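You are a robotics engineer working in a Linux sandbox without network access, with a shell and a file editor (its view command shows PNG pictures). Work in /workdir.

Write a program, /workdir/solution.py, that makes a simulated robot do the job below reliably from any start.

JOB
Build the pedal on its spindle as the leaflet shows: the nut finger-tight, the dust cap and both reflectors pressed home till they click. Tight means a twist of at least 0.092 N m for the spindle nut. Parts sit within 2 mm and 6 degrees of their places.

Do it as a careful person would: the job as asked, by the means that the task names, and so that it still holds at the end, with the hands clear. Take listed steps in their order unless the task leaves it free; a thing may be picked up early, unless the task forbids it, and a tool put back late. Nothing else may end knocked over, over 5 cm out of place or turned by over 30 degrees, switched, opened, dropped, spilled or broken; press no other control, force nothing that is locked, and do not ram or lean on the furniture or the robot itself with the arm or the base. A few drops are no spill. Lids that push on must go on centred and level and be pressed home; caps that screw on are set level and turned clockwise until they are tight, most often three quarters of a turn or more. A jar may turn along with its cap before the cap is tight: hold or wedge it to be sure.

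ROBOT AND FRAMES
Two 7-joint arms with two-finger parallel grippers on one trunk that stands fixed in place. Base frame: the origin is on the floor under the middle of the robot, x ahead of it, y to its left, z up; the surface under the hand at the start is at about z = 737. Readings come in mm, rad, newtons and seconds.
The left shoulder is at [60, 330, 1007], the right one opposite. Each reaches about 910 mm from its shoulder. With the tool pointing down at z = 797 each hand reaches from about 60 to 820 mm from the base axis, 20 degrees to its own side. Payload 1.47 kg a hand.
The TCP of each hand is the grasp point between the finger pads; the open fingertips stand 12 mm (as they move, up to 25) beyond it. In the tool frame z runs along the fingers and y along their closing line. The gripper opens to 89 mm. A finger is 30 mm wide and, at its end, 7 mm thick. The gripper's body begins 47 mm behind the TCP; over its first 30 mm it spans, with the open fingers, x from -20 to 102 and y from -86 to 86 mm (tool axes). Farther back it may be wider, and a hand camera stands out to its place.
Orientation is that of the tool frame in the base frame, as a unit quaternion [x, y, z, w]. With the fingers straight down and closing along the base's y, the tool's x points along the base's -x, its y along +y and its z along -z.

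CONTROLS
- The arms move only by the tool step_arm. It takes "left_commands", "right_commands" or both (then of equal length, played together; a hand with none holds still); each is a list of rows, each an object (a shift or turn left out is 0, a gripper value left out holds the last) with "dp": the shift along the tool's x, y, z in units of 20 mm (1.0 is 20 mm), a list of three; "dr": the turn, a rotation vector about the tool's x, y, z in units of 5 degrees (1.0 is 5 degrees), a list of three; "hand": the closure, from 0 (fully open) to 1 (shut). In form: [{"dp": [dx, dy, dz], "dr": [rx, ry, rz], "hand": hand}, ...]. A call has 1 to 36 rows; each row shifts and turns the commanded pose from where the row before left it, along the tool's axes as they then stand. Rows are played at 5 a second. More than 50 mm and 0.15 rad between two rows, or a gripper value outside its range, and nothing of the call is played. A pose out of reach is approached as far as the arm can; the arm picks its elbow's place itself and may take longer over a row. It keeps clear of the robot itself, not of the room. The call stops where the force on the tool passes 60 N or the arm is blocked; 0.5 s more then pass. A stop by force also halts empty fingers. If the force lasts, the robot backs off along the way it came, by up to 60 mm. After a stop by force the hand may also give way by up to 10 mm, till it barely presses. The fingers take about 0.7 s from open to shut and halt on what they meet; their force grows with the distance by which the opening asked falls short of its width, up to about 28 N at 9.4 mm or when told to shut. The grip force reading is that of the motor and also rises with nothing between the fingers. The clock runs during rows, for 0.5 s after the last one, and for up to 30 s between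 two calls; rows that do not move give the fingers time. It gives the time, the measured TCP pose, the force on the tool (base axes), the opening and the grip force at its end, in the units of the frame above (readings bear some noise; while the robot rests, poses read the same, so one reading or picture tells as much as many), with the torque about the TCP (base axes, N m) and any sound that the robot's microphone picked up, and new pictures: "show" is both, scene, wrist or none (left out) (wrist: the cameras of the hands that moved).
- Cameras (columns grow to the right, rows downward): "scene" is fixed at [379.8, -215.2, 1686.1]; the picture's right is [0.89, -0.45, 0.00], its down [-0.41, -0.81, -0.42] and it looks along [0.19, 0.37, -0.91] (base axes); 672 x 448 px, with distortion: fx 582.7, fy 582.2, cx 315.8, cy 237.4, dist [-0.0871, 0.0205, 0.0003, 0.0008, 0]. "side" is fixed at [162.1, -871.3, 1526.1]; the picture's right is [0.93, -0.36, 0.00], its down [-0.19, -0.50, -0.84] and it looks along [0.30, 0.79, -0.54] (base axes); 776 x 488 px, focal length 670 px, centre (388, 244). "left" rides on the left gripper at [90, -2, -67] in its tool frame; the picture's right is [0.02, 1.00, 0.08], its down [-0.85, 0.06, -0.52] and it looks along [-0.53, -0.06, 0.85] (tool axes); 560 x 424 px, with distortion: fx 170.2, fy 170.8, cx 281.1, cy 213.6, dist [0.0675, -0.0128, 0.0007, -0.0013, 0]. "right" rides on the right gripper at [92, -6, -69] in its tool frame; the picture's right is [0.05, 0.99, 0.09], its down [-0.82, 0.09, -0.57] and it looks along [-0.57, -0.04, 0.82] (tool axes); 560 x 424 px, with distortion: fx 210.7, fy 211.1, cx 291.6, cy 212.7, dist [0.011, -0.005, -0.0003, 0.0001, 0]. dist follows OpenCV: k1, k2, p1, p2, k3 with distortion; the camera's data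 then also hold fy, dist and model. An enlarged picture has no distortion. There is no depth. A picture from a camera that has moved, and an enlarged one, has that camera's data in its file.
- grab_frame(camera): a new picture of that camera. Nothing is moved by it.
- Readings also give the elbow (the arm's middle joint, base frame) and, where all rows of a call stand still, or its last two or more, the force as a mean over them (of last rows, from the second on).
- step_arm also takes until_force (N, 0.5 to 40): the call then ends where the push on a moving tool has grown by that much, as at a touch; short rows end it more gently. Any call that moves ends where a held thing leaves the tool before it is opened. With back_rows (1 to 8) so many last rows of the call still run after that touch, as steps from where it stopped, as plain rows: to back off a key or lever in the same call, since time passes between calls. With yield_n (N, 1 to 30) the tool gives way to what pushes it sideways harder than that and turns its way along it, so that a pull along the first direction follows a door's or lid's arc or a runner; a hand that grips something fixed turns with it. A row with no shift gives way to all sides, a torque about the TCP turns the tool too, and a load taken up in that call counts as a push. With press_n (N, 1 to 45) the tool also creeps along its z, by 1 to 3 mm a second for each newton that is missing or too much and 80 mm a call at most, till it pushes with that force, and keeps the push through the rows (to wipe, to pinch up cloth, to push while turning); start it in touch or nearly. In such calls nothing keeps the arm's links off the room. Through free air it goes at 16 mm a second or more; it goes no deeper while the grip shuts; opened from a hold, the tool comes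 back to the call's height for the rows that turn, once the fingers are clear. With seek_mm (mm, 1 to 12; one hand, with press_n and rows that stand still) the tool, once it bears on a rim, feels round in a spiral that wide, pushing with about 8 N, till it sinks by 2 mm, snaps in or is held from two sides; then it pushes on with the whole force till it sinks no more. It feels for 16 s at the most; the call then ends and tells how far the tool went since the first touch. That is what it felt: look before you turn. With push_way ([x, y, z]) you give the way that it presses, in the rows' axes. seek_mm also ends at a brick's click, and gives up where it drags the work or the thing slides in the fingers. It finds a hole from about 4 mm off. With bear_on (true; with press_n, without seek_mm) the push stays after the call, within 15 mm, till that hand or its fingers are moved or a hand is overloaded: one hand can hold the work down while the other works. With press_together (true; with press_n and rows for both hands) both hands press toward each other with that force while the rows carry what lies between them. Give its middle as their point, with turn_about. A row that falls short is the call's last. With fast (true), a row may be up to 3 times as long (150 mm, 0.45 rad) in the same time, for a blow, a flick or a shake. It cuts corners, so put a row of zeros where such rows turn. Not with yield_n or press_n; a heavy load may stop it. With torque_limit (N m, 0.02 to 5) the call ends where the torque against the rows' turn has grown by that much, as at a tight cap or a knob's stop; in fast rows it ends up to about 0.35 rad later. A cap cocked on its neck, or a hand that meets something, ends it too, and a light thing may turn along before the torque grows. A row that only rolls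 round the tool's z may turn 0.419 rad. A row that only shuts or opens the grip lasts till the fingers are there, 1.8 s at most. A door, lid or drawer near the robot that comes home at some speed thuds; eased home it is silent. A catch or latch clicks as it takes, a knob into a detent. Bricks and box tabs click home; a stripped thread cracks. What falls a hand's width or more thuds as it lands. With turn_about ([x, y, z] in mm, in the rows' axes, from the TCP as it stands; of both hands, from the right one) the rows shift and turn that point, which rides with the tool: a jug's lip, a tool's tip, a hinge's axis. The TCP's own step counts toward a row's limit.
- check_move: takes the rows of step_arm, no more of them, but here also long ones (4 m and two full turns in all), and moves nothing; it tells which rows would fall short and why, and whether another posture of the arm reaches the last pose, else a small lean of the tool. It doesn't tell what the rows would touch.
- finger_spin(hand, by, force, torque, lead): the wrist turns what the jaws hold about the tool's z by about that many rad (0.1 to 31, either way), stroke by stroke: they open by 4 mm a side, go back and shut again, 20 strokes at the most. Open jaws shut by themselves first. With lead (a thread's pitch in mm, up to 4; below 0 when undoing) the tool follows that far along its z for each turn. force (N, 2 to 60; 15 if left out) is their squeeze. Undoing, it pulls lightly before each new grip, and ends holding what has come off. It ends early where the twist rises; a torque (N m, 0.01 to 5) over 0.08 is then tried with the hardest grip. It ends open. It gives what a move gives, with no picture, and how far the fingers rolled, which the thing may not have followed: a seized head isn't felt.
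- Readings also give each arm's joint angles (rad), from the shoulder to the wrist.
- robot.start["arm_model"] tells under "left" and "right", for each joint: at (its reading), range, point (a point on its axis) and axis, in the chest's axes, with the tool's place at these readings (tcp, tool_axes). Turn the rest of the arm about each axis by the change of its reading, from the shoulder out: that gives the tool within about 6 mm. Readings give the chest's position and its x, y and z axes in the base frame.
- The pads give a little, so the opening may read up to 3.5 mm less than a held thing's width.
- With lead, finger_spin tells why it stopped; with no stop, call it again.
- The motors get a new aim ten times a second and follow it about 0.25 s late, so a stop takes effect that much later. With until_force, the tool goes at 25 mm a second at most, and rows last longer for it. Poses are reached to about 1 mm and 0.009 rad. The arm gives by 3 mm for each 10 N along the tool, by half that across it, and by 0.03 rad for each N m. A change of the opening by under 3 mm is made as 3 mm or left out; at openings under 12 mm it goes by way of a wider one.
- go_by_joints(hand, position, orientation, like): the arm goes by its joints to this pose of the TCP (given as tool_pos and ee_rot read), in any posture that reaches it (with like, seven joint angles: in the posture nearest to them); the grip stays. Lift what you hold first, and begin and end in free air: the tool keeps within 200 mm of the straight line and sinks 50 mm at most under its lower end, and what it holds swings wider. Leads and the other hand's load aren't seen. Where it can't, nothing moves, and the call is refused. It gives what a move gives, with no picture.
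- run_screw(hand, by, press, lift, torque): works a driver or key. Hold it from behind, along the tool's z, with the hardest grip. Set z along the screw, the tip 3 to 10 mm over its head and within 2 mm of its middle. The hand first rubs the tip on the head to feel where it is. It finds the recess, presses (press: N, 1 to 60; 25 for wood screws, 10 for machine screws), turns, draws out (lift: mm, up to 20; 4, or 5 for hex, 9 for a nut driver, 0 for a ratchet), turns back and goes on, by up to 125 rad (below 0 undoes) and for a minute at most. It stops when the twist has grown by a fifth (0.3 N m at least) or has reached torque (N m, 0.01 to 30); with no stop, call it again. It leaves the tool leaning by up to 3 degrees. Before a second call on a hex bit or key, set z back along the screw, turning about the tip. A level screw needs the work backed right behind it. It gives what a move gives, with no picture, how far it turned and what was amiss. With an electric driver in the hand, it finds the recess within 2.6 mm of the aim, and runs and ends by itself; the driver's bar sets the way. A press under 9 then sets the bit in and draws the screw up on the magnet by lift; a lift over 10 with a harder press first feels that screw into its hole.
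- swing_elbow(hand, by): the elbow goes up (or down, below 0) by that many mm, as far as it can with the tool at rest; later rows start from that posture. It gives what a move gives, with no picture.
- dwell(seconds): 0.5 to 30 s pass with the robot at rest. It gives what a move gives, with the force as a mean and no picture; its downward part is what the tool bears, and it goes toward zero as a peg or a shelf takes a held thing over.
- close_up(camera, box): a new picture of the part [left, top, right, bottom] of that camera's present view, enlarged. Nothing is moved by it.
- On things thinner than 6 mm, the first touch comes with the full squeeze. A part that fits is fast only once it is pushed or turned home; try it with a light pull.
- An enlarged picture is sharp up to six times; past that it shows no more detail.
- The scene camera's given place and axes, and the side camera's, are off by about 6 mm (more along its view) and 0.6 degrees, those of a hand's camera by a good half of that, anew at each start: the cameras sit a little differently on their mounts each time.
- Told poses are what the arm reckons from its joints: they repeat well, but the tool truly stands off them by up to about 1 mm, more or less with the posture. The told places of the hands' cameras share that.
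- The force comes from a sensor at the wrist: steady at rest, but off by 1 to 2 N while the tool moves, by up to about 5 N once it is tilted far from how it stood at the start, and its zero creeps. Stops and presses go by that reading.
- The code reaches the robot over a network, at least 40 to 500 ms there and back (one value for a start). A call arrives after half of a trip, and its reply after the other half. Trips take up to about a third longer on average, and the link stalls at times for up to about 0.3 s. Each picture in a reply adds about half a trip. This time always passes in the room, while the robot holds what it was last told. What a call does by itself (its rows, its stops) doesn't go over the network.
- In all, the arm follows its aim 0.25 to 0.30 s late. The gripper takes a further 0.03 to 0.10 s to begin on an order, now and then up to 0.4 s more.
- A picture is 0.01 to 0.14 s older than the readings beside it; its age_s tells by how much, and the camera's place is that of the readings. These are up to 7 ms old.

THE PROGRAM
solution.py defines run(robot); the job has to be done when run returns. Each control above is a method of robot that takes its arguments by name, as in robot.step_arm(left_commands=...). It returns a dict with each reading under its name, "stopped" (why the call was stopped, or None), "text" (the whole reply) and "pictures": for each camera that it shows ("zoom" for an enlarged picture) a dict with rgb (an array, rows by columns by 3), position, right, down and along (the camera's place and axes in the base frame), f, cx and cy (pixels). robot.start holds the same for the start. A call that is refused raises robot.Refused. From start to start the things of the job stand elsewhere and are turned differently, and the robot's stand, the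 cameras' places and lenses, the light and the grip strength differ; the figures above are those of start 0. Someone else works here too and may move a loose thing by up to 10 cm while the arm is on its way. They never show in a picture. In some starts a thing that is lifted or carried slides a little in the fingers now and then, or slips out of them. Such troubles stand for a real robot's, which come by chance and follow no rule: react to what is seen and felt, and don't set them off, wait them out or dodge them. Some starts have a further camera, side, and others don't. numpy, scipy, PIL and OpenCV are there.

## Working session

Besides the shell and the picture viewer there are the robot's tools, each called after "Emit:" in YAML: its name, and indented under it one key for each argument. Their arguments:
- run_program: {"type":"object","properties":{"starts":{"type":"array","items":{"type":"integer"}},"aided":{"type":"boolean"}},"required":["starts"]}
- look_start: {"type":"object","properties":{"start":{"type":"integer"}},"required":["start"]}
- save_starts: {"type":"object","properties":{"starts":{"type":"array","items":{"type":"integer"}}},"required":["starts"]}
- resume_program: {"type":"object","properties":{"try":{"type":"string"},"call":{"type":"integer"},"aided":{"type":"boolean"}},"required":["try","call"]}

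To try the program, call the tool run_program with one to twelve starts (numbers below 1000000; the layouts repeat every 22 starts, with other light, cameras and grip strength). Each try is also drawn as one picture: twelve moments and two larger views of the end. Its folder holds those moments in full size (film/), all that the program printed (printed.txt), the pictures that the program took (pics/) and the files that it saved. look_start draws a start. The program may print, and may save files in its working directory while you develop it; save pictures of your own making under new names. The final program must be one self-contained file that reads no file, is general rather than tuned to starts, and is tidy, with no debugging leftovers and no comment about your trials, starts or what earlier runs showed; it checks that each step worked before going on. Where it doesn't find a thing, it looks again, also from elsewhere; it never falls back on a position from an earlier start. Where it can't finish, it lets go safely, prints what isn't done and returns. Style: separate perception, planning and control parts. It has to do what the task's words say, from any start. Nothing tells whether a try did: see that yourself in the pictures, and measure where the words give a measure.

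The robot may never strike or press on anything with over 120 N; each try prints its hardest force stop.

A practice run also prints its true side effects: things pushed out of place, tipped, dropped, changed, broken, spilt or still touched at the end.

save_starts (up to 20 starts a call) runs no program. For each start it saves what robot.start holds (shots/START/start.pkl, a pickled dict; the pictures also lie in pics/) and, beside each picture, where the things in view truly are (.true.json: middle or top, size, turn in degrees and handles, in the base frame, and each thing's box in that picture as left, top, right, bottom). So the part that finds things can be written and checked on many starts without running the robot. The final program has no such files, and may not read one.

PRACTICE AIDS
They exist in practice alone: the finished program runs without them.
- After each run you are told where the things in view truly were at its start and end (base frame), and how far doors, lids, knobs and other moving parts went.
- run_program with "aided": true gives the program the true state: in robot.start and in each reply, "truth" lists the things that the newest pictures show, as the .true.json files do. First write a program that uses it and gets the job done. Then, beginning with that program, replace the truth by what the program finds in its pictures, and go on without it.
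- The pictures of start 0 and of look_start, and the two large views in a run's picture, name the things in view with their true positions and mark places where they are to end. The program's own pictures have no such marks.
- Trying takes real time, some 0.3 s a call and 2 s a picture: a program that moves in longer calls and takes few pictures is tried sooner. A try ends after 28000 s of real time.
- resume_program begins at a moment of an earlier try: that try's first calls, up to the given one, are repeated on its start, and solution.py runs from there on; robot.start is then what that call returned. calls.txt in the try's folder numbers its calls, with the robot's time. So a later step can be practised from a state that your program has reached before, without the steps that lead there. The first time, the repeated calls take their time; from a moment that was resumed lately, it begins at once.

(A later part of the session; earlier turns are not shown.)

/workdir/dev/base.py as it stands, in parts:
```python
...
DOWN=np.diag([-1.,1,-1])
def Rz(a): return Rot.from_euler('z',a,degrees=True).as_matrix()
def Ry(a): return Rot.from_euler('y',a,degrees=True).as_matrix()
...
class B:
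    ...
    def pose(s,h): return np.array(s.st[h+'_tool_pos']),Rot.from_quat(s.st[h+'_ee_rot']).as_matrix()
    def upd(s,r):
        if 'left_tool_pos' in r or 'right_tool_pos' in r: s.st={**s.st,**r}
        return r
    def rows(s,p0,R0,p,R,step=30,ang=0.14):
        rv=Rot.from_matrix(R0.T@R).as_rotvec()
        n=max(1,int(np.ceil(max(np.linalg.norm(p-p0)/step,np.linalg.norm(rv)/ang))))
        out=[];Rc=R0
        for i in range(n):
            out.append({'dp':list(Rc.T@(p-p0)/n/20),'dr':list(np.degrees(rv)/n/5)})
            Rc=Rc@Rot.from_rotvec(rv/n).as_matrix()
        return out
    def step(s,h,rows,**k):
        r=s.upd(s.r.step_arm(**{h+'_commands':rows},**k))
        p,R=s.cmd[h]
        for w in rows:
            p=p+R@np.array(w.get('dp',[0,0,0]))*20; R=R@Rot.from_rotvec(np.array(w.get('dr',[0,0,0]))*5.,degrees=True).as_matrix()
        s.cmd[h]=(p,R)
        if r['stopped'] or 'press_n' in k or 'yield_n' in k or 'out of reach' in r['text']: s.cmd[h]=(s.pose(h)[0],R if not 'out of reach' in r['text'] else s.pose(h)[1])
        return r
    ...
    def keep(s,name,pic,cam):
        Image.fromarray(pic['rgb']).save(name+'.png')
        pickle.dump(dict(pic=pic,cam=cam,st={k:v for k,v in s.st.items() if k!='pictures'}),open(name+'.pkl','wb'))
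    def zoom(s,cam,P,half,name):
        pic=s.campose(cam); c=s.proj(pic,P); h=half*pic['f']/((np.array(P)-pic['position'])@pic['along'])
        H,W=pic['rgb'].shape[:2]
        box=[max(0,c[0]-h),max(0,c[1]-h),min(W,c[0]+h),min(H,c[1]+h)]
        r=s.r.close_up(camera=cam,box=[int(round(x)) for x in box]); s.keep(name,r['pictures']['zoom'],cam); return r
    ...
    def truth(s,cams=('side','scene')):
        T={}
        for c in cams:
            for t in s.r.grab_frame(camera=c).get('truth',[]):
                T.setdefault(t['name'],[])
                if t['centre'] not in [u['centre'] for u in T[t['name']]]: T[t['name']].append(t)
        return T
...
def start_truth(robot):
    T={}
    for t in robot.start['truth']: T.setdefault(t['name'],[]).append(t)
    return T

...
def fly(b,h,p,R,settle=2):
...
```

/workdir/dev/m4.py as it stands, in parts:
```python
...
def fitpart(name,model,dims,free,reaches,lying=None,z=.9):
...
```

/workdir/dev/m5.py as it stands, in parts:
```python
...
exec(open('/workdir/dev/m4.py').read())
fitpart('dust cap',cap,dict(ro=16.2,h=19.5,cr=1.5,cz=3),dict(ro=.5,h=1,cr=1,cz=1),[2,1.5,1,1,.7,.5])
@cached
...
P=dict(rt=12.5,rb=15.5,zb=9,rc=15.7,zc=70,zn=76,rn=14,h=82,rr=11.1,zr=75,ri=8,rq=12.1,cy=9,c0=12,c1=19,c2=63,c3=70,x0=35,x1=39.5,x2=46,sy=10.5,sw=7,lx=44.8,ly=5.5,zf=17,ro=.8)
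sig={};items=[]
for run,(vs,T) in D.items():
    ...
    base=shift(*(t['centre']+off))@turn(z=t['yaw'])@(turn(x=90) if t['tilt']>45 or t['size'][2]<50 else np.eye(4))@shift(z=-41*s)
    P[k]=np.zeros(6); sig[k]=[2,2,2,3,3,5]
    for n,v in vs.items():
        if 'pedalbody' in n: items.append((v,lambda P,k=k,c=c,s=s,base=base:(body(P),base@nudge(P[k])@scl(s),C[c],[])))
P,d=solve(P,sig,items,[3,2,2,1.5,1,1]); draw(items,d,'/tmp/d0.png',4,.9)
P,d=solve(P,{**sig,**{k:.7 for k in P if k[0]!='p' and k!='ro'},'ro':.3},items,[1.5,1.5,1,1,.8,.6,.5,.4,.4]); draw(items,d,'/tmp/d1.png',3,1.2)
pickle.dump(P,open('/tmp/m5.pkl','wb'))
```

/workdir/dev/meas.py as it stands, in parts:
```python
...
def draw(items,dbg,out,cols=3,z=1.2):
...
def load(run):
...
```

View /tmp/d1.png

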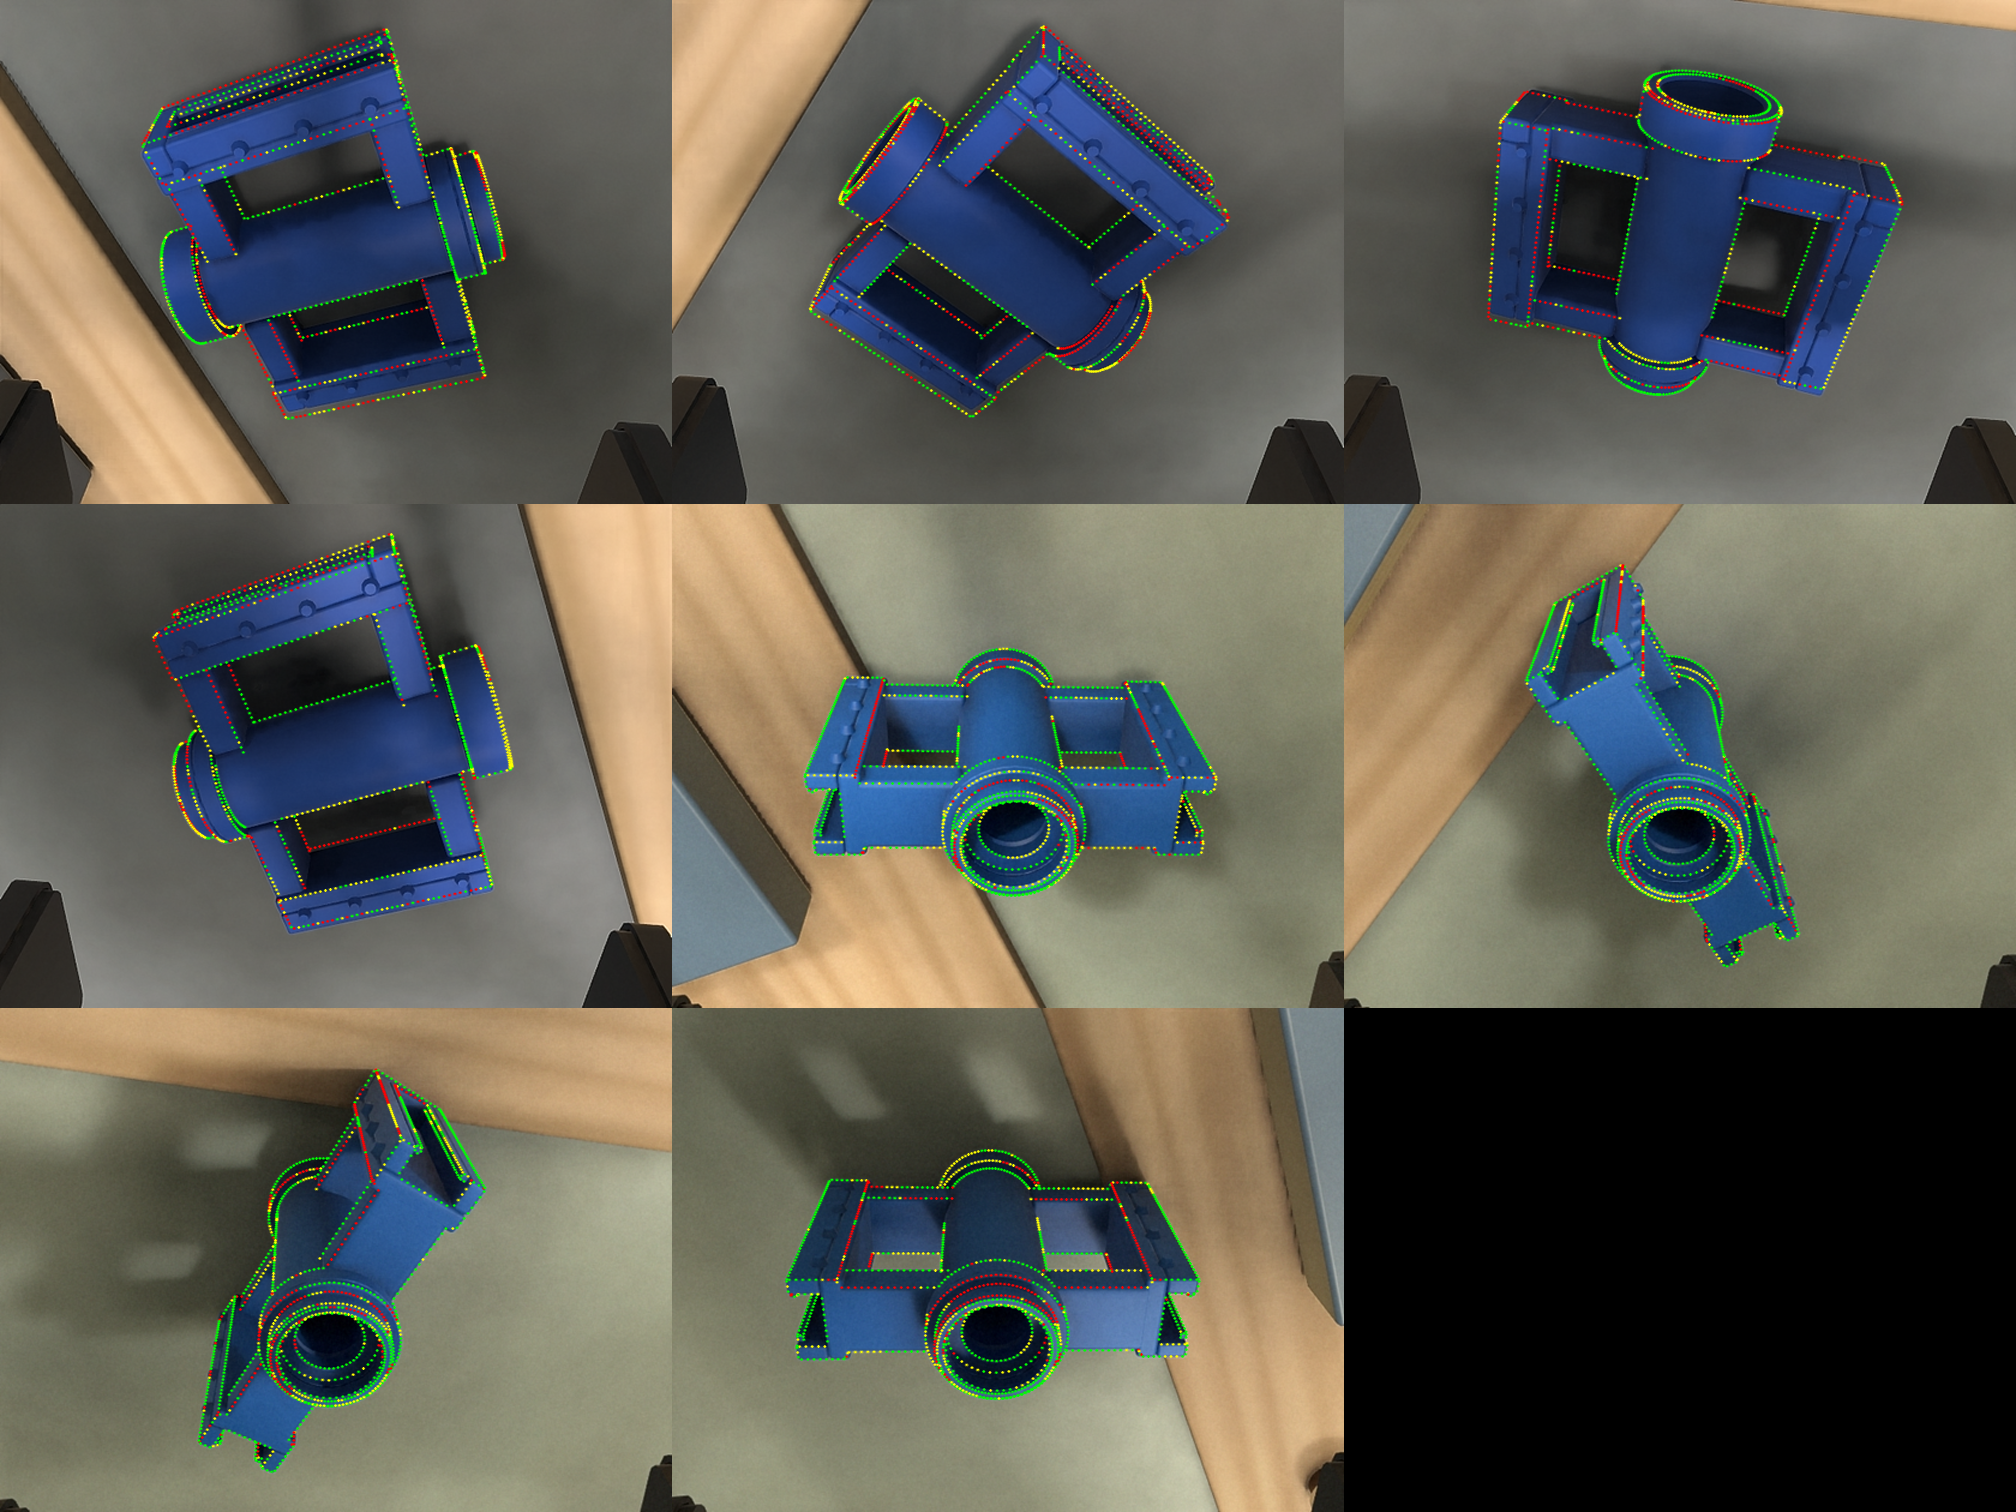

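```bash
cd /workdir && python3 - <<'E'
s=open('dev/m5.py').read()
s=s.replace("fitpart('dust cap'","#fitpart('dust cap'")
s=s.replace("sig={};items=[]","P.update({k:v for k,v in pickle.load(open('/tmp/m5.pkl','rb')).items()}); P.update(x0=34,sy=11,cy=9,rn=13.6,zn=76.5)\nsig={};items=[]")
s=s.replace("P[k]=np.zeros(6); sig","P['p0'][5]=5.5; sig").replace("[3,2,2,1.5,1,1]","[1,1,1,.7,.7,.5,.5]").replace("[1.5,1.5,1,1,.8,.6,.5,.4,.4]); draw(items,d,'/tmp/d1.png',3,1.2)","[1,1,1,.8,.8,.6,.6,.5,.4,.4]); draw([items[i] for i in(1,3,4,5)],[d[i] for i in(1,3,4,5)],'/tmp/d1.png',2,1.8)").replace("'/tmp/m5.pkl','wb'","'/tmp/m6.pkl','wb'")
open('dev/m6.py','w').write(s)
E
python3 dev/m6.py; python3 - <<'E'
from PIL import Image
a=Image.open('/workdir/runs/016_start10/left_p0_pedalbody80.png').crop((100,190,220,310)).resize((600,600),Image.LANCZOS)
b=Image.open('/workdir/runs/016_start10/left_p1_pedalbody80.png').crop((140,70,260,190)).resize((600,600),Image.LANCZOS)
c=Image.open('/workdir/runs/016_start0/left_p0_pedalbody-2.png').crop((320,110,440,240)).resize((600,600),Image.LANCZOS)
o=Image.new('RGB',(1800,1200))
for i,x in enumerate((a,b,c)): o.paste(x,(600*i,0))
for i,(n,bx) in enumerate([('016_start10/right_p0_pedalreflector-12',(190,110,370,290)),('016_start10/right_p1_pedalreflector-12',(190,120,350,280)),('016_start0/right_p1_pedalreflector-73',(160,90,400,330))]):
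    o.paste(Image.open(f'/workdir/runs/{n}.png').crop(bx).resize((600,600),Image.LANCZOS),(600*i,600))
o.save('/tmp/m2.png')
E
```

```text
{'name': 'pedal body', 'centre': [441.0, -2.0, 753.0], 'size': [92.0, 32.0, 82.0], 'yaw': -88.0, 'tilt': 90, 'foot_top_z': [732.0, 774.0]}
{'name': 'pedal body', 'centre': [470.0, 80.0, 778.0], 'size': [91.0, 31.0, 81.0], 'yaw': -24.0, 'tilt': 0, 'foot_top_z': [737.0, 818.0]}
med [0.172, 0.22, 0.154, 0.195, 0.133, 0.106, 0.134, 0.145]
p0=[-0.12 -0.26 -0.41 -0.2  -0.04  6.49]±[0.02 0.05 0.02 0.06 0.03 0.05]  p10=[ 0.14  0.38 -0.19  0.01  0.26 -0.04]±[0.03 0.03 0.03 0.03 0.03 0.03]
med [0.111, 0.194, 0.108, 0.177, 0.109, 0.117, 0.119, 0.151]
p0=[-0.11 -0.23 -0.44 -0.21 -0.04  6.47]±[0.02 0.05 0.03 0.06 0.03 0.05]  p10=[ 0.17  0.37 -0.24 -0.    0.25 -0.03]±[0.03 0.03 0.05 0.03 0.03 0.03]  rt=13.58±0.02  rb=15.98±0.03  zb=9.04±0.06  rc=15.94±0.03  zc=70.18±0.06  zn=77.02±0.06  rn=13.69±0.02  h=82.33±0.05  rr=11.34±0.03  zr=75.05±0.11  ri=7.94±0.05  rq=13.22±0.09  cy=8.84±0.04  c0=12.22±0.05  c1=20.91±0.06  c2=61.24±0.07  c3=70.07±0.05  x0=34.2±0.04  x1=39.19±0.07  x2=46.3±0.03  sy=10.9875±0.0392  sw=6.9196±0.0717  lx=44.76±0.04  ly=5.14±0.05  zf=17.74±0.16  ro=0.71±0.11
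```

View /tmp/m2.png

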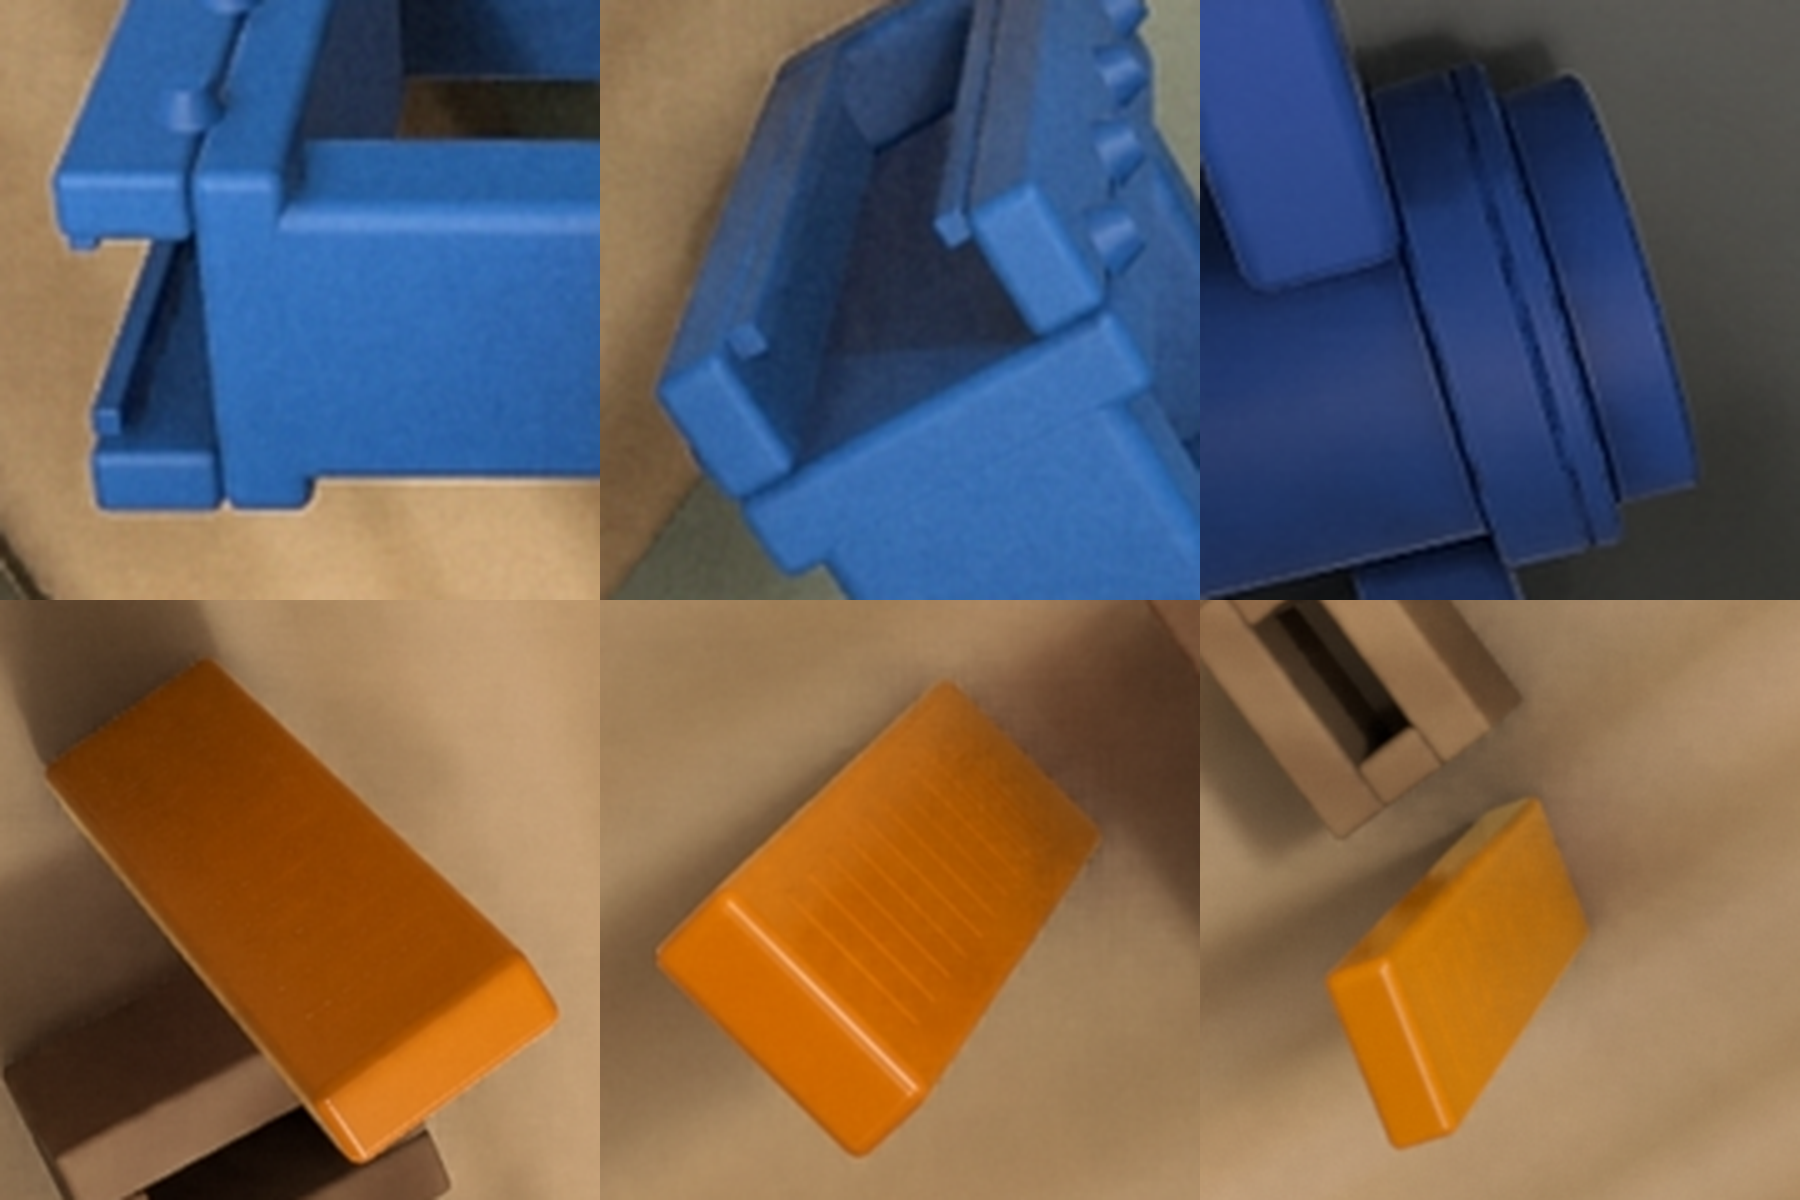

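```bash
cd /workdir
cat > dev/e6.py <<'E'
def run(robot):
    b=B(robot); h='left'
    fly(b,h,[630,80,940],Rz(180)@DOWN@Ry(10))
    def cam():
        r=b.upd(robot.grab_frame(camera=h)); p=r['pictures'][h]
        return np.array(p['position']),Rot.from_matrix(np.array([p['right'],p['down'],p['along']]).T).as_matrix()
    p0,R0=cam(); t0,Q0=b.pose(h); loc=R0.T@(t0+Q0@[0,0,60]-p0); tip0=p0+R0@loc
    c0=b.cmd[h][0]+b.cmd[h][1]@[0,0,60]; j0=np.array(b.st[h+'_joint angles'])
    for d,rv,n in [([.2,0,0],0,14),([0,.2,0],0,14),([0,-.2,0],0,10),([0,0,-.3],0,14),([0,0,-2],0,8),([0,0,2],0,8),([0,0,0],[0,.05,0],10),([0,0,0],[.05,0,0],10),([0,0,0],0,3)]:
        for i in range(n):
            p,R=b.cmd[h]; R1=R@Rot.from_rotvec(rv,degrees=True).as_matrix() if rv else R
            b.step(h,b.rows(p,R,p+d,R1)); q,Q=cam()
            print('cmd',b.cmd[h][0]+b.cmd[h][1]@[0,0,60]-c0,'is',q+Q@loc-tip0,Rot.from_matrix(Q@R0.T).as_rotvec(degrees=True),np.round((b.st[h+'_joint angles']-j0)*1000).astype(int))
        print()
E
cat dev/base.py dev/e6.py > solution.py
```

```text
(no output)
```

Emit:
run_program:
  starts: [2]
  aided: true

```text
start 2: the program ran to its end; ended at 92 s after 184 calls; force stops 0; side effects: none; picture: runs/017_start2/film.png
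truly, at the start (base frame, mm): pedal seal middle [673.0, 143.0, 758.0], turned 71.0 degrees; red sealed bearing middle [606.0, 143.0, 759.0], turned -91.0 degrees; pedal body middle [616.0, 237.0, 777.0], turned -144.0 degrees; green sealed bearing middle [603.0, -141.0, 760.0], turned 87.0 degrees; spindle nut middle [518.0, 87.0, 741.0], turned 93.0 degrees; dust cap middle [516.0, 159.0, 747.0], turned 60.0 degrees; pedal reflector middle [754.0, -125.0, 774.0], turned 80.0 degrees; pedal reflector middle [759.0, -168.0, 774.0], turned 72.0 degrees; spindle block middle [659.0, 1.0, 814.0], turned -91.0 degrees; pedal board middle [688.0, 0.0, 750.0], turned -91.0 degrees
truly, at the end (base frame, mm): pedal seal middle [673.0, 143.0, 758.0], turned 71.0 degrees; red sealed bearing middle [606.0, 143.0, 759.0], turned -91.0 degrees; pedal body middle [616.0, 237.0, 777.0], turned -144.0 degrees; green sealed bearing middle [603.0, -141.0, 760.0], turned 87.0 degrees; spindle nut middle [518.0, 87.0, 741.0], turned 93.0 degrees; dust cap middle [516.0, 159.0, 747.0], turned 60.0 degrees; pedal reflector middle [754.0, -125.0, 774.0], turned 80.0 degrees; pedal reflector middle [759.0, -168.0, 774.0], turned 72.0 degrees; spindle block middle [659.0, 1.0, 814.0], turned -91.0 degrees; pedal board middle [688.0, 0.0, 750.0], turned -91.0 degrees; pedal leaflet middle [942.0, 45.0, 865.0], turned -88.0 degrees
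8 -16]
cmd [ 2.8  0.8 -8.2] is [ 2.41  0.78 -7.5 ] [-0.01 -0.   -0.01] [  5  19 -13   4  23 -13 -16]
cmd [ 2.8  0.8 -6.2] is [ 2.6   1.06 -5.4 ] [-0.02 -0.   -0.  ] [  5  17 -13   0  21  -7 -14]
cmd [ 2.8  0.8 -4.2] is [ 2.6   0.99 -3.5 ] [-0.   -0.    0.01] [  5  15 -13  -3  19  -2 -12]

cmd [ 2.85  0.8  -4.19] is [ 2.58  1.01 -3.69] [0.01 0.01 0.  ] [  5  15 -13  -3  19  -2 -12]
cmd [ 2.9   0.8  -4.18] is [ 2.6  1.  -3.6] [ 0.   -0.    0.01] [  5  15 -13  -3  19  -2 -12]
cmd [ 2.95  0.8  -4.17] is [ 2.59  0.99 -3.59] [0.   0.01 0.01] [  5  15 -13  -3  19  -2 -12]
cmd [ 3.01  0.8  -4.16] is [ 2.6   0.99 -3.6 ] [ 0.   -0.    0.01] [  5  15 -13  -3  19  -2 -12]
cmd [ 3.06  0.8  -4.15] is [ 2.59  1.   -3.59] [0.   0.01 0.01] [  5  15 -13  -3  19  -2 -12]
cmd [ 3.11  0.8  -4.14] is [ 2.59  0.9  -3.6 ] [0.   0.   0.01] [  5  15 -13  -3  19  -2 -12]
cmd [ 3.16  0.8  -4.14] is [ 2.59  0.9  -3.59] [0.   0.01 0.01] [  5  15 -13  -3  19  -2 -12]
cmd [ 3.21  0.8  -4.13] is [ 2.59  0.9  -3.6 ] [0.   0.   0.01] [  5  15 -13  -3  19  -2 -12]
cmd [ 3.26  0.8  -4.12] is [ 2.59  0.9  -3.59] [0.   0.01 0.01] [  5  15 -13  -3  19  -2 -12]
cmd [ 3.32  0.8  -4.11] is [ 2.87  0.7  -3.35] [-0.1  -0.49 -0.02] [ 10   8 -16   9  16 -18 -10]

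cmd [ 3.32  0.85 -4.11] is [ 2.83  0.82 -3.53] [-0.08 -0.47 -0.02] [ 10  10 -16   9  16 -18 -10]
cmd [ 3.32  0.9  -4.11] is [ 2.84  0.81 -3.53] [-0.09 -0.47 -0.02] [ 10   8 -16   9  16 -18 -10]
cmd [ 3.32  0.96 -4.11] is [ 2.83  0.8  -3.53] [-0.09 -0.47 -0.02] [ 10   8 -16   9  16 -18 -10]
cmd [ 3.32  1.01 -4.11] is [ 2.84  0.81 -3.54] [-0.09 -0.48 -0.02] [ 10   8 -16   9  16 -18 -10]
cmd [ 3.32  1.06 -4.11] is [ 2.83  0.8  -3.53] [-0.09 -0.47 -0.02] [ 10   8 -16   9  16 -18 -10]
cmd [ 3.32  1.11 -4.11] is [ 2.84  0.81 -3.54] [-0.09 -0.48 -0.02] [ 10   8 -16   9  16 -18 -10]
cmd [ 3.32  1.17 -4.11] is [ 2.83  0.8  -3.53] [-0.09 -0.47 -0.02] [ 10   8 -16   9  16 -18 -10]
cmd [ 3.31  1.22 -4.11] is [ 2.84  0.71 -3.53] [-0.09 -0.47 -0.02] [ 10   8 -16   9  16 -18 -10]
cmd [ 3.31  1.27 -4.11] is [ 2.83  0.72 -3.53] [-0.09 -0.47 -0.02] [ 10   8 -16   9  16 -18 -10]
cmd [ 3.31  1.32 -4.1 ] is [ 2.83  0.8  -3.53] [-0.09 -0.47 -0.02] [ 10   8 -16   9  16 -18 -10]

cmd [ 3.31  1.32 -4.1 ] is [ 2.84  0.81 -3.54] [-0.09 -0.48 -0.02] [ 10   8 -16   9  16 -18 -10]
cmd [ 3.31  1.32 -4.1 ] is [ 2.83  0.8  -3.53] [-0.09 -0.47 -0.02] [ 10   8 -16   9  16 -18 -10]
cmd [ 3.31  1.32 -4.1 ] is [ 2.83  0.7  -3.53] [-0.09 -0.47 -0.02] [ 10   8 -16   9  16 -18 -10]
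```

```bash
cd /workdir && head -74 runs/017_start2/printed.txt | sed 's/  */ /g'
```

```text
cmd [0.2 0. 0. ] is [-0.13 0.11 0.01] [-0. 0.01 -0.02] [0 0 0 2 0 0 0]
cmd [0.4 0. 0. ] is [-0.02 0.12 0.01] [-0. 0.01 -0.02] [0 0 0 2 0 0 0]
cmd [0.6 0. 0. ] is [-0.13 0.12 0.01] [-0. 0.01 -0.02] [0 0 0 2 0 0 0]
cmd [0.8 0. 0. ] is [ 1.27 -0.09 0.11] [ 0. 0.01 -0. ] [-4 3 1 -3 2 1 -2]
cmd [1. 0. 0.] is [ 1.19 -0.11 0.2 ] [-0. 0. 0.] [-4 3 1 -3 2 1 -2]
cmd [1.2 0. 0. ] is [ 1.18 -0.1 0.21] [-0. 0.01 0. ] [-4 3 1 -3 2 1 -2]
cmd [1.4 0. 0. ] is [ 1.18 -0.1 0.21] [-0. 0.01 0. ] [-4 3 1 -3 2 1 -2]
cmd [1.6 0. 0. ] is [ 1.18 -0.1 0.21] [-0. 0.01 0. ] [-4 3 1 -3 2 1 -2]
cmd [1.8 0. 0. ] is [ 2.07 -0.19 0.02] [-0. 0.01 -0.01] [-5 7 1 -9 4 3 -2]
cmd [2. 0. 0.] is [ 2.08 -0.11 0.11] [-0.01 0.01 -0.01] [-5 7 1 -9 4 3 -2]
cmd [2.2 0. 0. ] is [ 2.08 -0.11 0.11] [-0.01 0.01 -0.01] [-5 7 1 -9 4 3 -2]
cmd [2.4 0. 0. ] is [ 2.08 -0.11 0.01] [-0.01 0.01 -0.01] [-5 7 1 -9 4 3 -2]
cmd [2.6 0. 0. ] is [2.66 0.93 0.17] [0.02 0.06 0.01] [ -9 8 3 -14 4 7 -3]
cmd [2.8 0. 0. ] is [2.7 0.69 0.6 ] [-0.01 -0. -0.01] [-7 7 1 -9 4 5 -3]

cmd [2.8 0.2 0. ] is [2.68 0.79 0.61] [-0. 0.01 -0. ] [-7 7 1 -9 4 5 -3]
cmd [2.8 0.4 0. ] is [2.68 0.7 0.61] [-0. 0.01 -0.01] [-7 7 1 -9 4 5 -3]
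cmd [2.8 0.6 0. ] is [2.68 0.69 0.61] [-0. 0.01 -0. ] [-7 7 1 -9 4 5 -3]
cmd [2.8 0.8 0. ] is [2.68 0.79 0.61] [-0. 0.01 -0. ] [-7 7 1 -9 4 5 -3]
cmd [2.8 1. 0. ] is [2.56 1.96 0.62] [-0.02 0.02 -0. ] [-9 5 1 -7 4 3 -5]
cmd [2.8 1.2 0. ] is [2.55 1.79 0.72] [-0.01 0.02 -0.02] [-9 5 1 -7 4 3 -5]
cmd [2.8 1.4 0. ] is [2.55 1.98 0.62] [-0.01 0.02 -0.01] [-9 5 1 -7 4 3 -5]
cmd [2.8 1.6 0. ] is [2.55 1.97 0.62] [-0.01 0.02 -0.01] [-9 5 1 -7 4 3 -5]
cmd [2.8 1.8 0. ] is [2.55 1.97 0.62] [-0.01 0.02 -0.01] [-9 5 1 -7 4 3 -5]
cmd [2.8 2. 0. ] is [2.55 1.98 0.62] [-0.01 0.02 -0.01] [-9 5 1 -7 4 3 -5]
cmd [2.8 2.2 0. ] is [2.74 2.82 0.53] [-0.04 0.03 -0.01] [-11 3 1 -5 2 3 -7]
cmd [2.8 2.4 0. ] is [2.75 2.74 0.63] [-0.04 0.02 -0.02] [-11 3 1 -7 2 3 -7]
cmd [2.8 2.6 0. ] is [2.74 2.74 0.53] [-0.04 0.03 -0.02] [-11 3 1 -7 2 3 -7]
cmd [2.8 2.8 0. ] is [2.74 2.74 0.53] [-0.04 0.02 -0.02] [-11 3 1 -7 2 3 -7]

cmd [2.8 2.6 0. ] is [2.74 2.74 0.53] [-0.04 0.03 -0.02] [-11 3 1 -7 2 3 -7]
cmd [2.8 2.4 0. ] is [2.74 2.74 0.53] [-0.04 0.03 -0.02] [-11 3 1 -7 2 3 -7]
cmd [2.8 2.2 0. ] is [2.74 2.74 0.53] [-0.04 0.03 -0.02] [-11 3 1 -7 2 3 -7]
cmd [2.8 2. 0. ] is [2.74 2.74 0.53] [-0.04 0.03 -0.02] [-11 3 1 -7 2 3 -7]
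cmd [2.8 1.8 0. ] is [2.44 1.57 0.53] [-0.01 0.02 -0.01] [-9 5 3 -7 2 3 -5]
cmd [2.8 1.6 0. ] is [2.44 1.76 0.53] [-0.01 0.02 0.01] [-9 5 3 -7 2 3 -5]
cmd [2.8 1.4 0. ] is [2.44 1.76 0.53] [-0.01 0.02 0.01] [-9 5 3 -7 2 3 -5]
cmd [2.8 1.2 0. ] is [2.44 1.76 0.53] [-0.01 0.02 0.01] [-9 5 3 -7 2 3 -5]
cmd [2.8 1. 0. ] is [2.44 1.76 0.53] [-0.01 0.02 0.01] [-9 5 3 -7 2 3 -5]
cmd [2.8 0.8 0. ] is [3.35 0.62 0.72] [ 0. 0.02 -0.02] [-11 8 5 -14 4 7 -3]

cmd [ 2.8 0.8 -0.3] is [3.25 0.78 0.72] [-0.01 0.02 -0.01] [-11 8 5 -14 4 7 -3]
cmd [ 2.8 0.8 -0.6] is [3.25 0.78 0.72] [-0.01 0.02 -0.01] [-11 8 5 -14 4 7 -3]
cmd [ 2.8 0.8 -0.9] is [ 2.78 0.75 -0.29] [-0.02 0.01 -0. ] [-9 7 3 -7 4 1 -3]
cmd [ 2.8 0.8 -1.2] is [ 2.77 0.77 -0.29] [-0.02 0.01 -0.01] [-9 7 3 -7 4 1 -3]
cmd [ 2.8 0.8 -1.5] is [ 2.77 0.77 -0.29] [-0.02 0.01 -0.01] [-9 7 3 -7 4 1 -3]
cmd [ 2.8 0.8 -1.8] is [ 2.39 0.99 -1.69] [-0.01 0.01 -0.01] [-9 7 5 -5 4 0 -3]
cmd [ 2.8 0.8 -2.1] is [ 2.41 0.98 -1.61] [-0.01 -0.01 -0.01] [-9 7 5 -5 4 0 -3]
cmd [ 2.8 0.8 -2.4] is [ 2.4 0.98 -1.6 ] [-0.01 -0. -0. ] [-9 7 5 -5 4 0 -3]
cmd [ 2.8 0.8 -2.7] is [ 2.28 0.66 -2.65] [ 0.02 0.05 -0.02] [ 10 17 -21 -5 25 1 -16]
cmd [ 2.8 0.8 -3. ] is [ 2.42 0.83 -2.36] [ 0.01 0.03 -0.02] [ 9 17 -21 -5 23 1 -16]
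cmd [ 2.8 0.8 -3.3] is [ 2.41 0.84 -2.46] [ 0.01 0.04 -0.02] [ 9 17 -21 -5 23 1 -16]
cmd [ 2.8 0.8 -3.6] is [ 2.64 0.66 -3.47] [-0.03 0.03 -0.03] [ 9 17 -20 -3 25 -2 -16]
cmd [ 2.8 0.8 -3.9] is [ 2.52 0.78 -3.56] [-0.02 0.03 -0.02] [ 9 17 -20 -3 25 -2 -16]
cmd [ 2.8 0.8 -4.2] is [ 2.52 0.78 -3.46] [-0.02 0.03 -0.02] [ 9 17 -20 -3 25 -2 -16]

cmd [ 2.8 0.8 -6.2] is [ 2.23 0.72 -5.67] [ 0. 0.03 -0.01] [ 9 19 -18 0 25 -7 -16]
cmd [ 2.8 0.8 -8.2] is [ 2.34 0.68 -7.87] [-0.01 0.03 -0.01] [ 9 21 -16 4 26 -11 -17]
cmd [ 2.8 0.8 -10.2] is [ 2.64 0.78 -9.67] [-0.01 0.02 0. ] [ 7 24 -14 5 28 -16 -17]
cmd [ 2.8 0.8 -12.2] is [ 2.31 0.94 -11.86] [ 0.01 0.04 -0.01] [ 7 26 -13 9 30 -21 -19]
cmd [ 2.8 0.8 -14.2] is [ 2.54 0.89 -13.97] [-0.01 0.02 -0. ] [ 5 28 -11 12 32 -27 -19]
cmd [ 2.8 0.8 -16.2] is [ 2.34 0.73 -16.07] [ 0.01 0.03 -0.01] [ 5 29 -9 16 33 -30 -21]
cmd [ 2.8 0.8 -18.2] is [ 2.54 0.85 -18.17] [ 0.02 0.02 -0.01] [ 3 31 -7 19 33 -35 -21]
cmd [ 2.8 0.8 -20.2] is [ 2.67 0.82 -20.19] [0.01 0.01 0. ] [ 3 33 -7 21 35 -41 -23]

cmd [ 2.8 0.8 -18.2] is [ 2.38 0.9 -17.59] [-0.01 0.01 -0.01] [ 3 29 -7 19 33 -37 -21]
cmd [ 2.8 0.8 -16.2] is [ 2.17 0.97 -15.58] [-0.02 0.01 -0.02] [ 5 28 -9 16 32 -32 -19]
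cmd [ 2.8 0.8 -14.2] is [ 2.29 1.07 -13.69] [-0.01 0.01 -0. ] [ 5 26 -9 12 28 -27 -19]
cmd [ 2.8 0.8 -12.2] is [ 2.41 0.87 -11.61] [-0.02 -0.01 -0.01] [ 5 22 -11 11 26 -21 -17]
cmd [ 2.8 0.8 -10.2] is [ 2.54 1.01 -9.42] [-0. -0.02 -0.01] [ 5 21 -11 7 25 -18 -16]
cmd [ 2.8 0.8 -8.2] is [ 2.41 0.78 -7.5 ] [-0.01 -0. -0.01] [ 5 19 -13 4 23 -13 -16]
cmd [ 2.8 0.8 -6.2] is [ 2.6 1.06 -5.4 ] [-0.02 -0. -0. ] [ 5 17 -13 0 21 -7 -14]
cmd [ 2.8 0.8 -4.2] is [ 2.6 0.99 -3.5 ] [-0. -0. 0.01] [ 5 15 -13 -3 19 -2 -12]
```

```bash
cd /workdir
grep -n -i -A14 "rock" dev/e*.py | head -60; grep -h "grip0\|grip[12][0-9] " runs/00[3-9]_start2/printed.txt runs/01[0-5]_start2/printed.txt | cut -c1-140 | head -24
```

```text
grip24 left t 9.3 [638.8  -0.1 938.9]  F [-0.3, -0.1, -0.2] T [0.01, -0.04, 0.0] w 24.1 0.1 None ["left joints allow a turn about the tool's
grip24 left t 15.3 [638.6   0.4 939.4]  F [-0.2, 0.2, -0.2] T [-0.02, -0.03, 0.0] w 24.1 0.0 None ["left joints allow a turn about the tool'
grip0 left t 16.6 [638.6   0.3 939.4]  F [-0.1, 0.2, -0.2] T [-0.02, -0.02, 0.0] w 0.0 22.6 None ["left joints allow a turn about the tool's
grip12 left t 17.8 [638.5   0.3 939.4]  F [-0.1, 0.3, -0.3] T [-0.04, -0.01, 0.0] w 11.8 0.0 None ["left joints allow a turn about the tool'
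grip20 left t 8.6 [672.9 143.1 778.7]  F [-0.3, -0.2, -0.2] T [0.02, -0.05, 0.01] w 23.7 8.7 []
grip20 left t 30.5 [605.7 142.8 781.7]  F [0.0, 0.0, -0.3] T [0.0, 0.0, 0.01] w 23.7 18.6 []
grip20 left t 49.7 [614.7 237.9 811.5]  F [0.0, 0.1, 0.1] T [0.01, 0.04, 0.0] w 30.7 27.7 []
grip24 left t 1.2 [ 386.6  253.6 1091.2]  F [0.0, 0.0, 0.0] T [0.0, -0.01, 0.0] w 24.1 0.1 []
grip20 left t 19.9 [673.3 141.9 779.5]  F [0.1, 0.1, -0.1] T [-0.02, 0.0, 0.0] w 23.7 8.5 []
grip15 left t 43.4 [659.4  -0.2 930.7]  F [0.0, -0.1, -0.4] T [0.01, -0.01, 0.0] w 14.8 0.1 []
grip20 left t 80.2 [605.4 143.5 780. ]  F [0.0, -0.3, -0.3] T [0.03, 0.0, 0.0] w 23.7 18.5 []
grip15 left t 103.1 [659.4   1.4 930.2]  F [0.1, -0.1, -0.3] T [0.01, 0.01, 0.0] w 14.4 0.1 []
grip20 left t 143.7 [616.6 236.4 812.2]  F [-0.2, 0.0, -0.3] T [0.03, -0.03, 0.0] w 30.7 28.3 []
grip12 right t 197.7 [ 602.8 -140.6  783.8]  F [0.9, 1.8, 0.3] T [0.03, -0.01, 0.05] w 21.5 23.5 []
grip12 right t 198.8 [ 605.2 -141.   784.1]  F [0.2, 1.1, 1.4] T [0.02, 0.01, -0.01] w 21.5 23.3 []
grip18 right t 201.6 [ 605.5 -141.5  782.2]  F [0.5, 3.0, 1.6] T [0.0, 0.01, -0.02] w 21.5 18.3 []
grip18 right t 218.4 [ 605.6 -142.4  781.9]  F [-0.4, -1.7, 0.5] T [-0.11, 0.08, -0.05] w 21.5 17.7 []
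grip18 right t 234.8 [ 605.8 -141.9  781.6]  F [-0.7, -1.5, 0.6] T [-0.15, 0.03, -0.04] w 21.5 17.9 []
grip10 right t 250.6 [ 605.5 -141.7  781.2]  F [0.8, 1.3, 0.2] T [-0.02, 0.02, 0.05] w 21.5 27.2 []
grip10 right t 198.8 [ 605.2 -141.8  781.4]  F [1.1, 2.0, 0.0] T [0.02, 0.0, -0.03] w 21.1 28.1 []
grip0 right t 202.6 [ 605.5 -141.9  778.5]  F [0.9, 1.1, 0.0] T [0.0, 0.02, -0.01] w 21.1 27.9 []
grip13 right t 250.4 [661.4   0.2 912.2]  F [0.0, 0.3, -0.2] T [-0.03, -0.01, -0.01] w 13.3 0.0 []
grip28 left t 265.6 [ 499.7  249.9 1000.7]  F [-0.1, 0.1, -0.1] T [-0.02, -0.03, -0.01] w 28.1 0.0 []
grip24 left t 480.7 [515.6 159.4 766.8]  F [-0.2, 0.6, 0.0] T [-0.1, -0.04, 0.0] w 31.4 22.8 []
```

```bash
cd /workdir && cat > dev/e7.py <<'E'
def run(robot):
    b=B(robot); T=start_truth(robot); t0=time.time()
    for h,sg in (('left',1),('right',-1)):
        fly(b,h,[590,sg*190,1035],Rz(sg*90)@DOWN@Ry(32))
    U=b.truth(('left','right','scene'))
    for n in U:
        if len(U[n])>=len(T.get(n,[])): T[n]=U[n]
    st=dict(robot.start); st['T']=T; st['pictures']={k:{a:x for a,x in p.items() if a!='rgb'} for k,p in st['pictures'].items()}; pickle.dump(st,open('start.pkl','wb'))
    for h,sg in (('left',1),('right',-1)):
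        for w in (24,89):
            b.step(h,[{'hand':float(1-w/89)},{},{}]); p,R=b.pose(h)
            if w==24: b.zoom(h,p+R@[0,0,3],40,f'{h}_f{w}')
            else:
                for k in(-1,1): b.zoom(h,p+R@[0,48*k,-9],36,f'{h}_f{w}_{k}')
        for i,(x,y) in enumerate([(0,0),(260,0),(0,199),(260,199)]):
            b.keep(f'{h}_t{i}',robot.close_up(camera=h,box=[x,y,x+300,y+225])['pictures']['zoom'],h)
        for n in T:
            for i,t in enumerate(T[n]):
                if n=='pedal board' or (t['centre'][1]*sg<-60 and n not in('spindle block','pedal leaflet')): continue
                try: b.zoom(h,np.array(t['centre'])+np.random.randn(3)*3,np.linalg.norm(t['size'])*.55+15,f'{h}_z_{n.replace(" ","")}_{i}')
                except Exception as e: print(n,repr(e)[:80])
    print('real',round(time.time()-t0),T.get('pedal leaflet'))
E
cat dev/base.py dev/e7.py > solution.py
```

```text
(no output)
```

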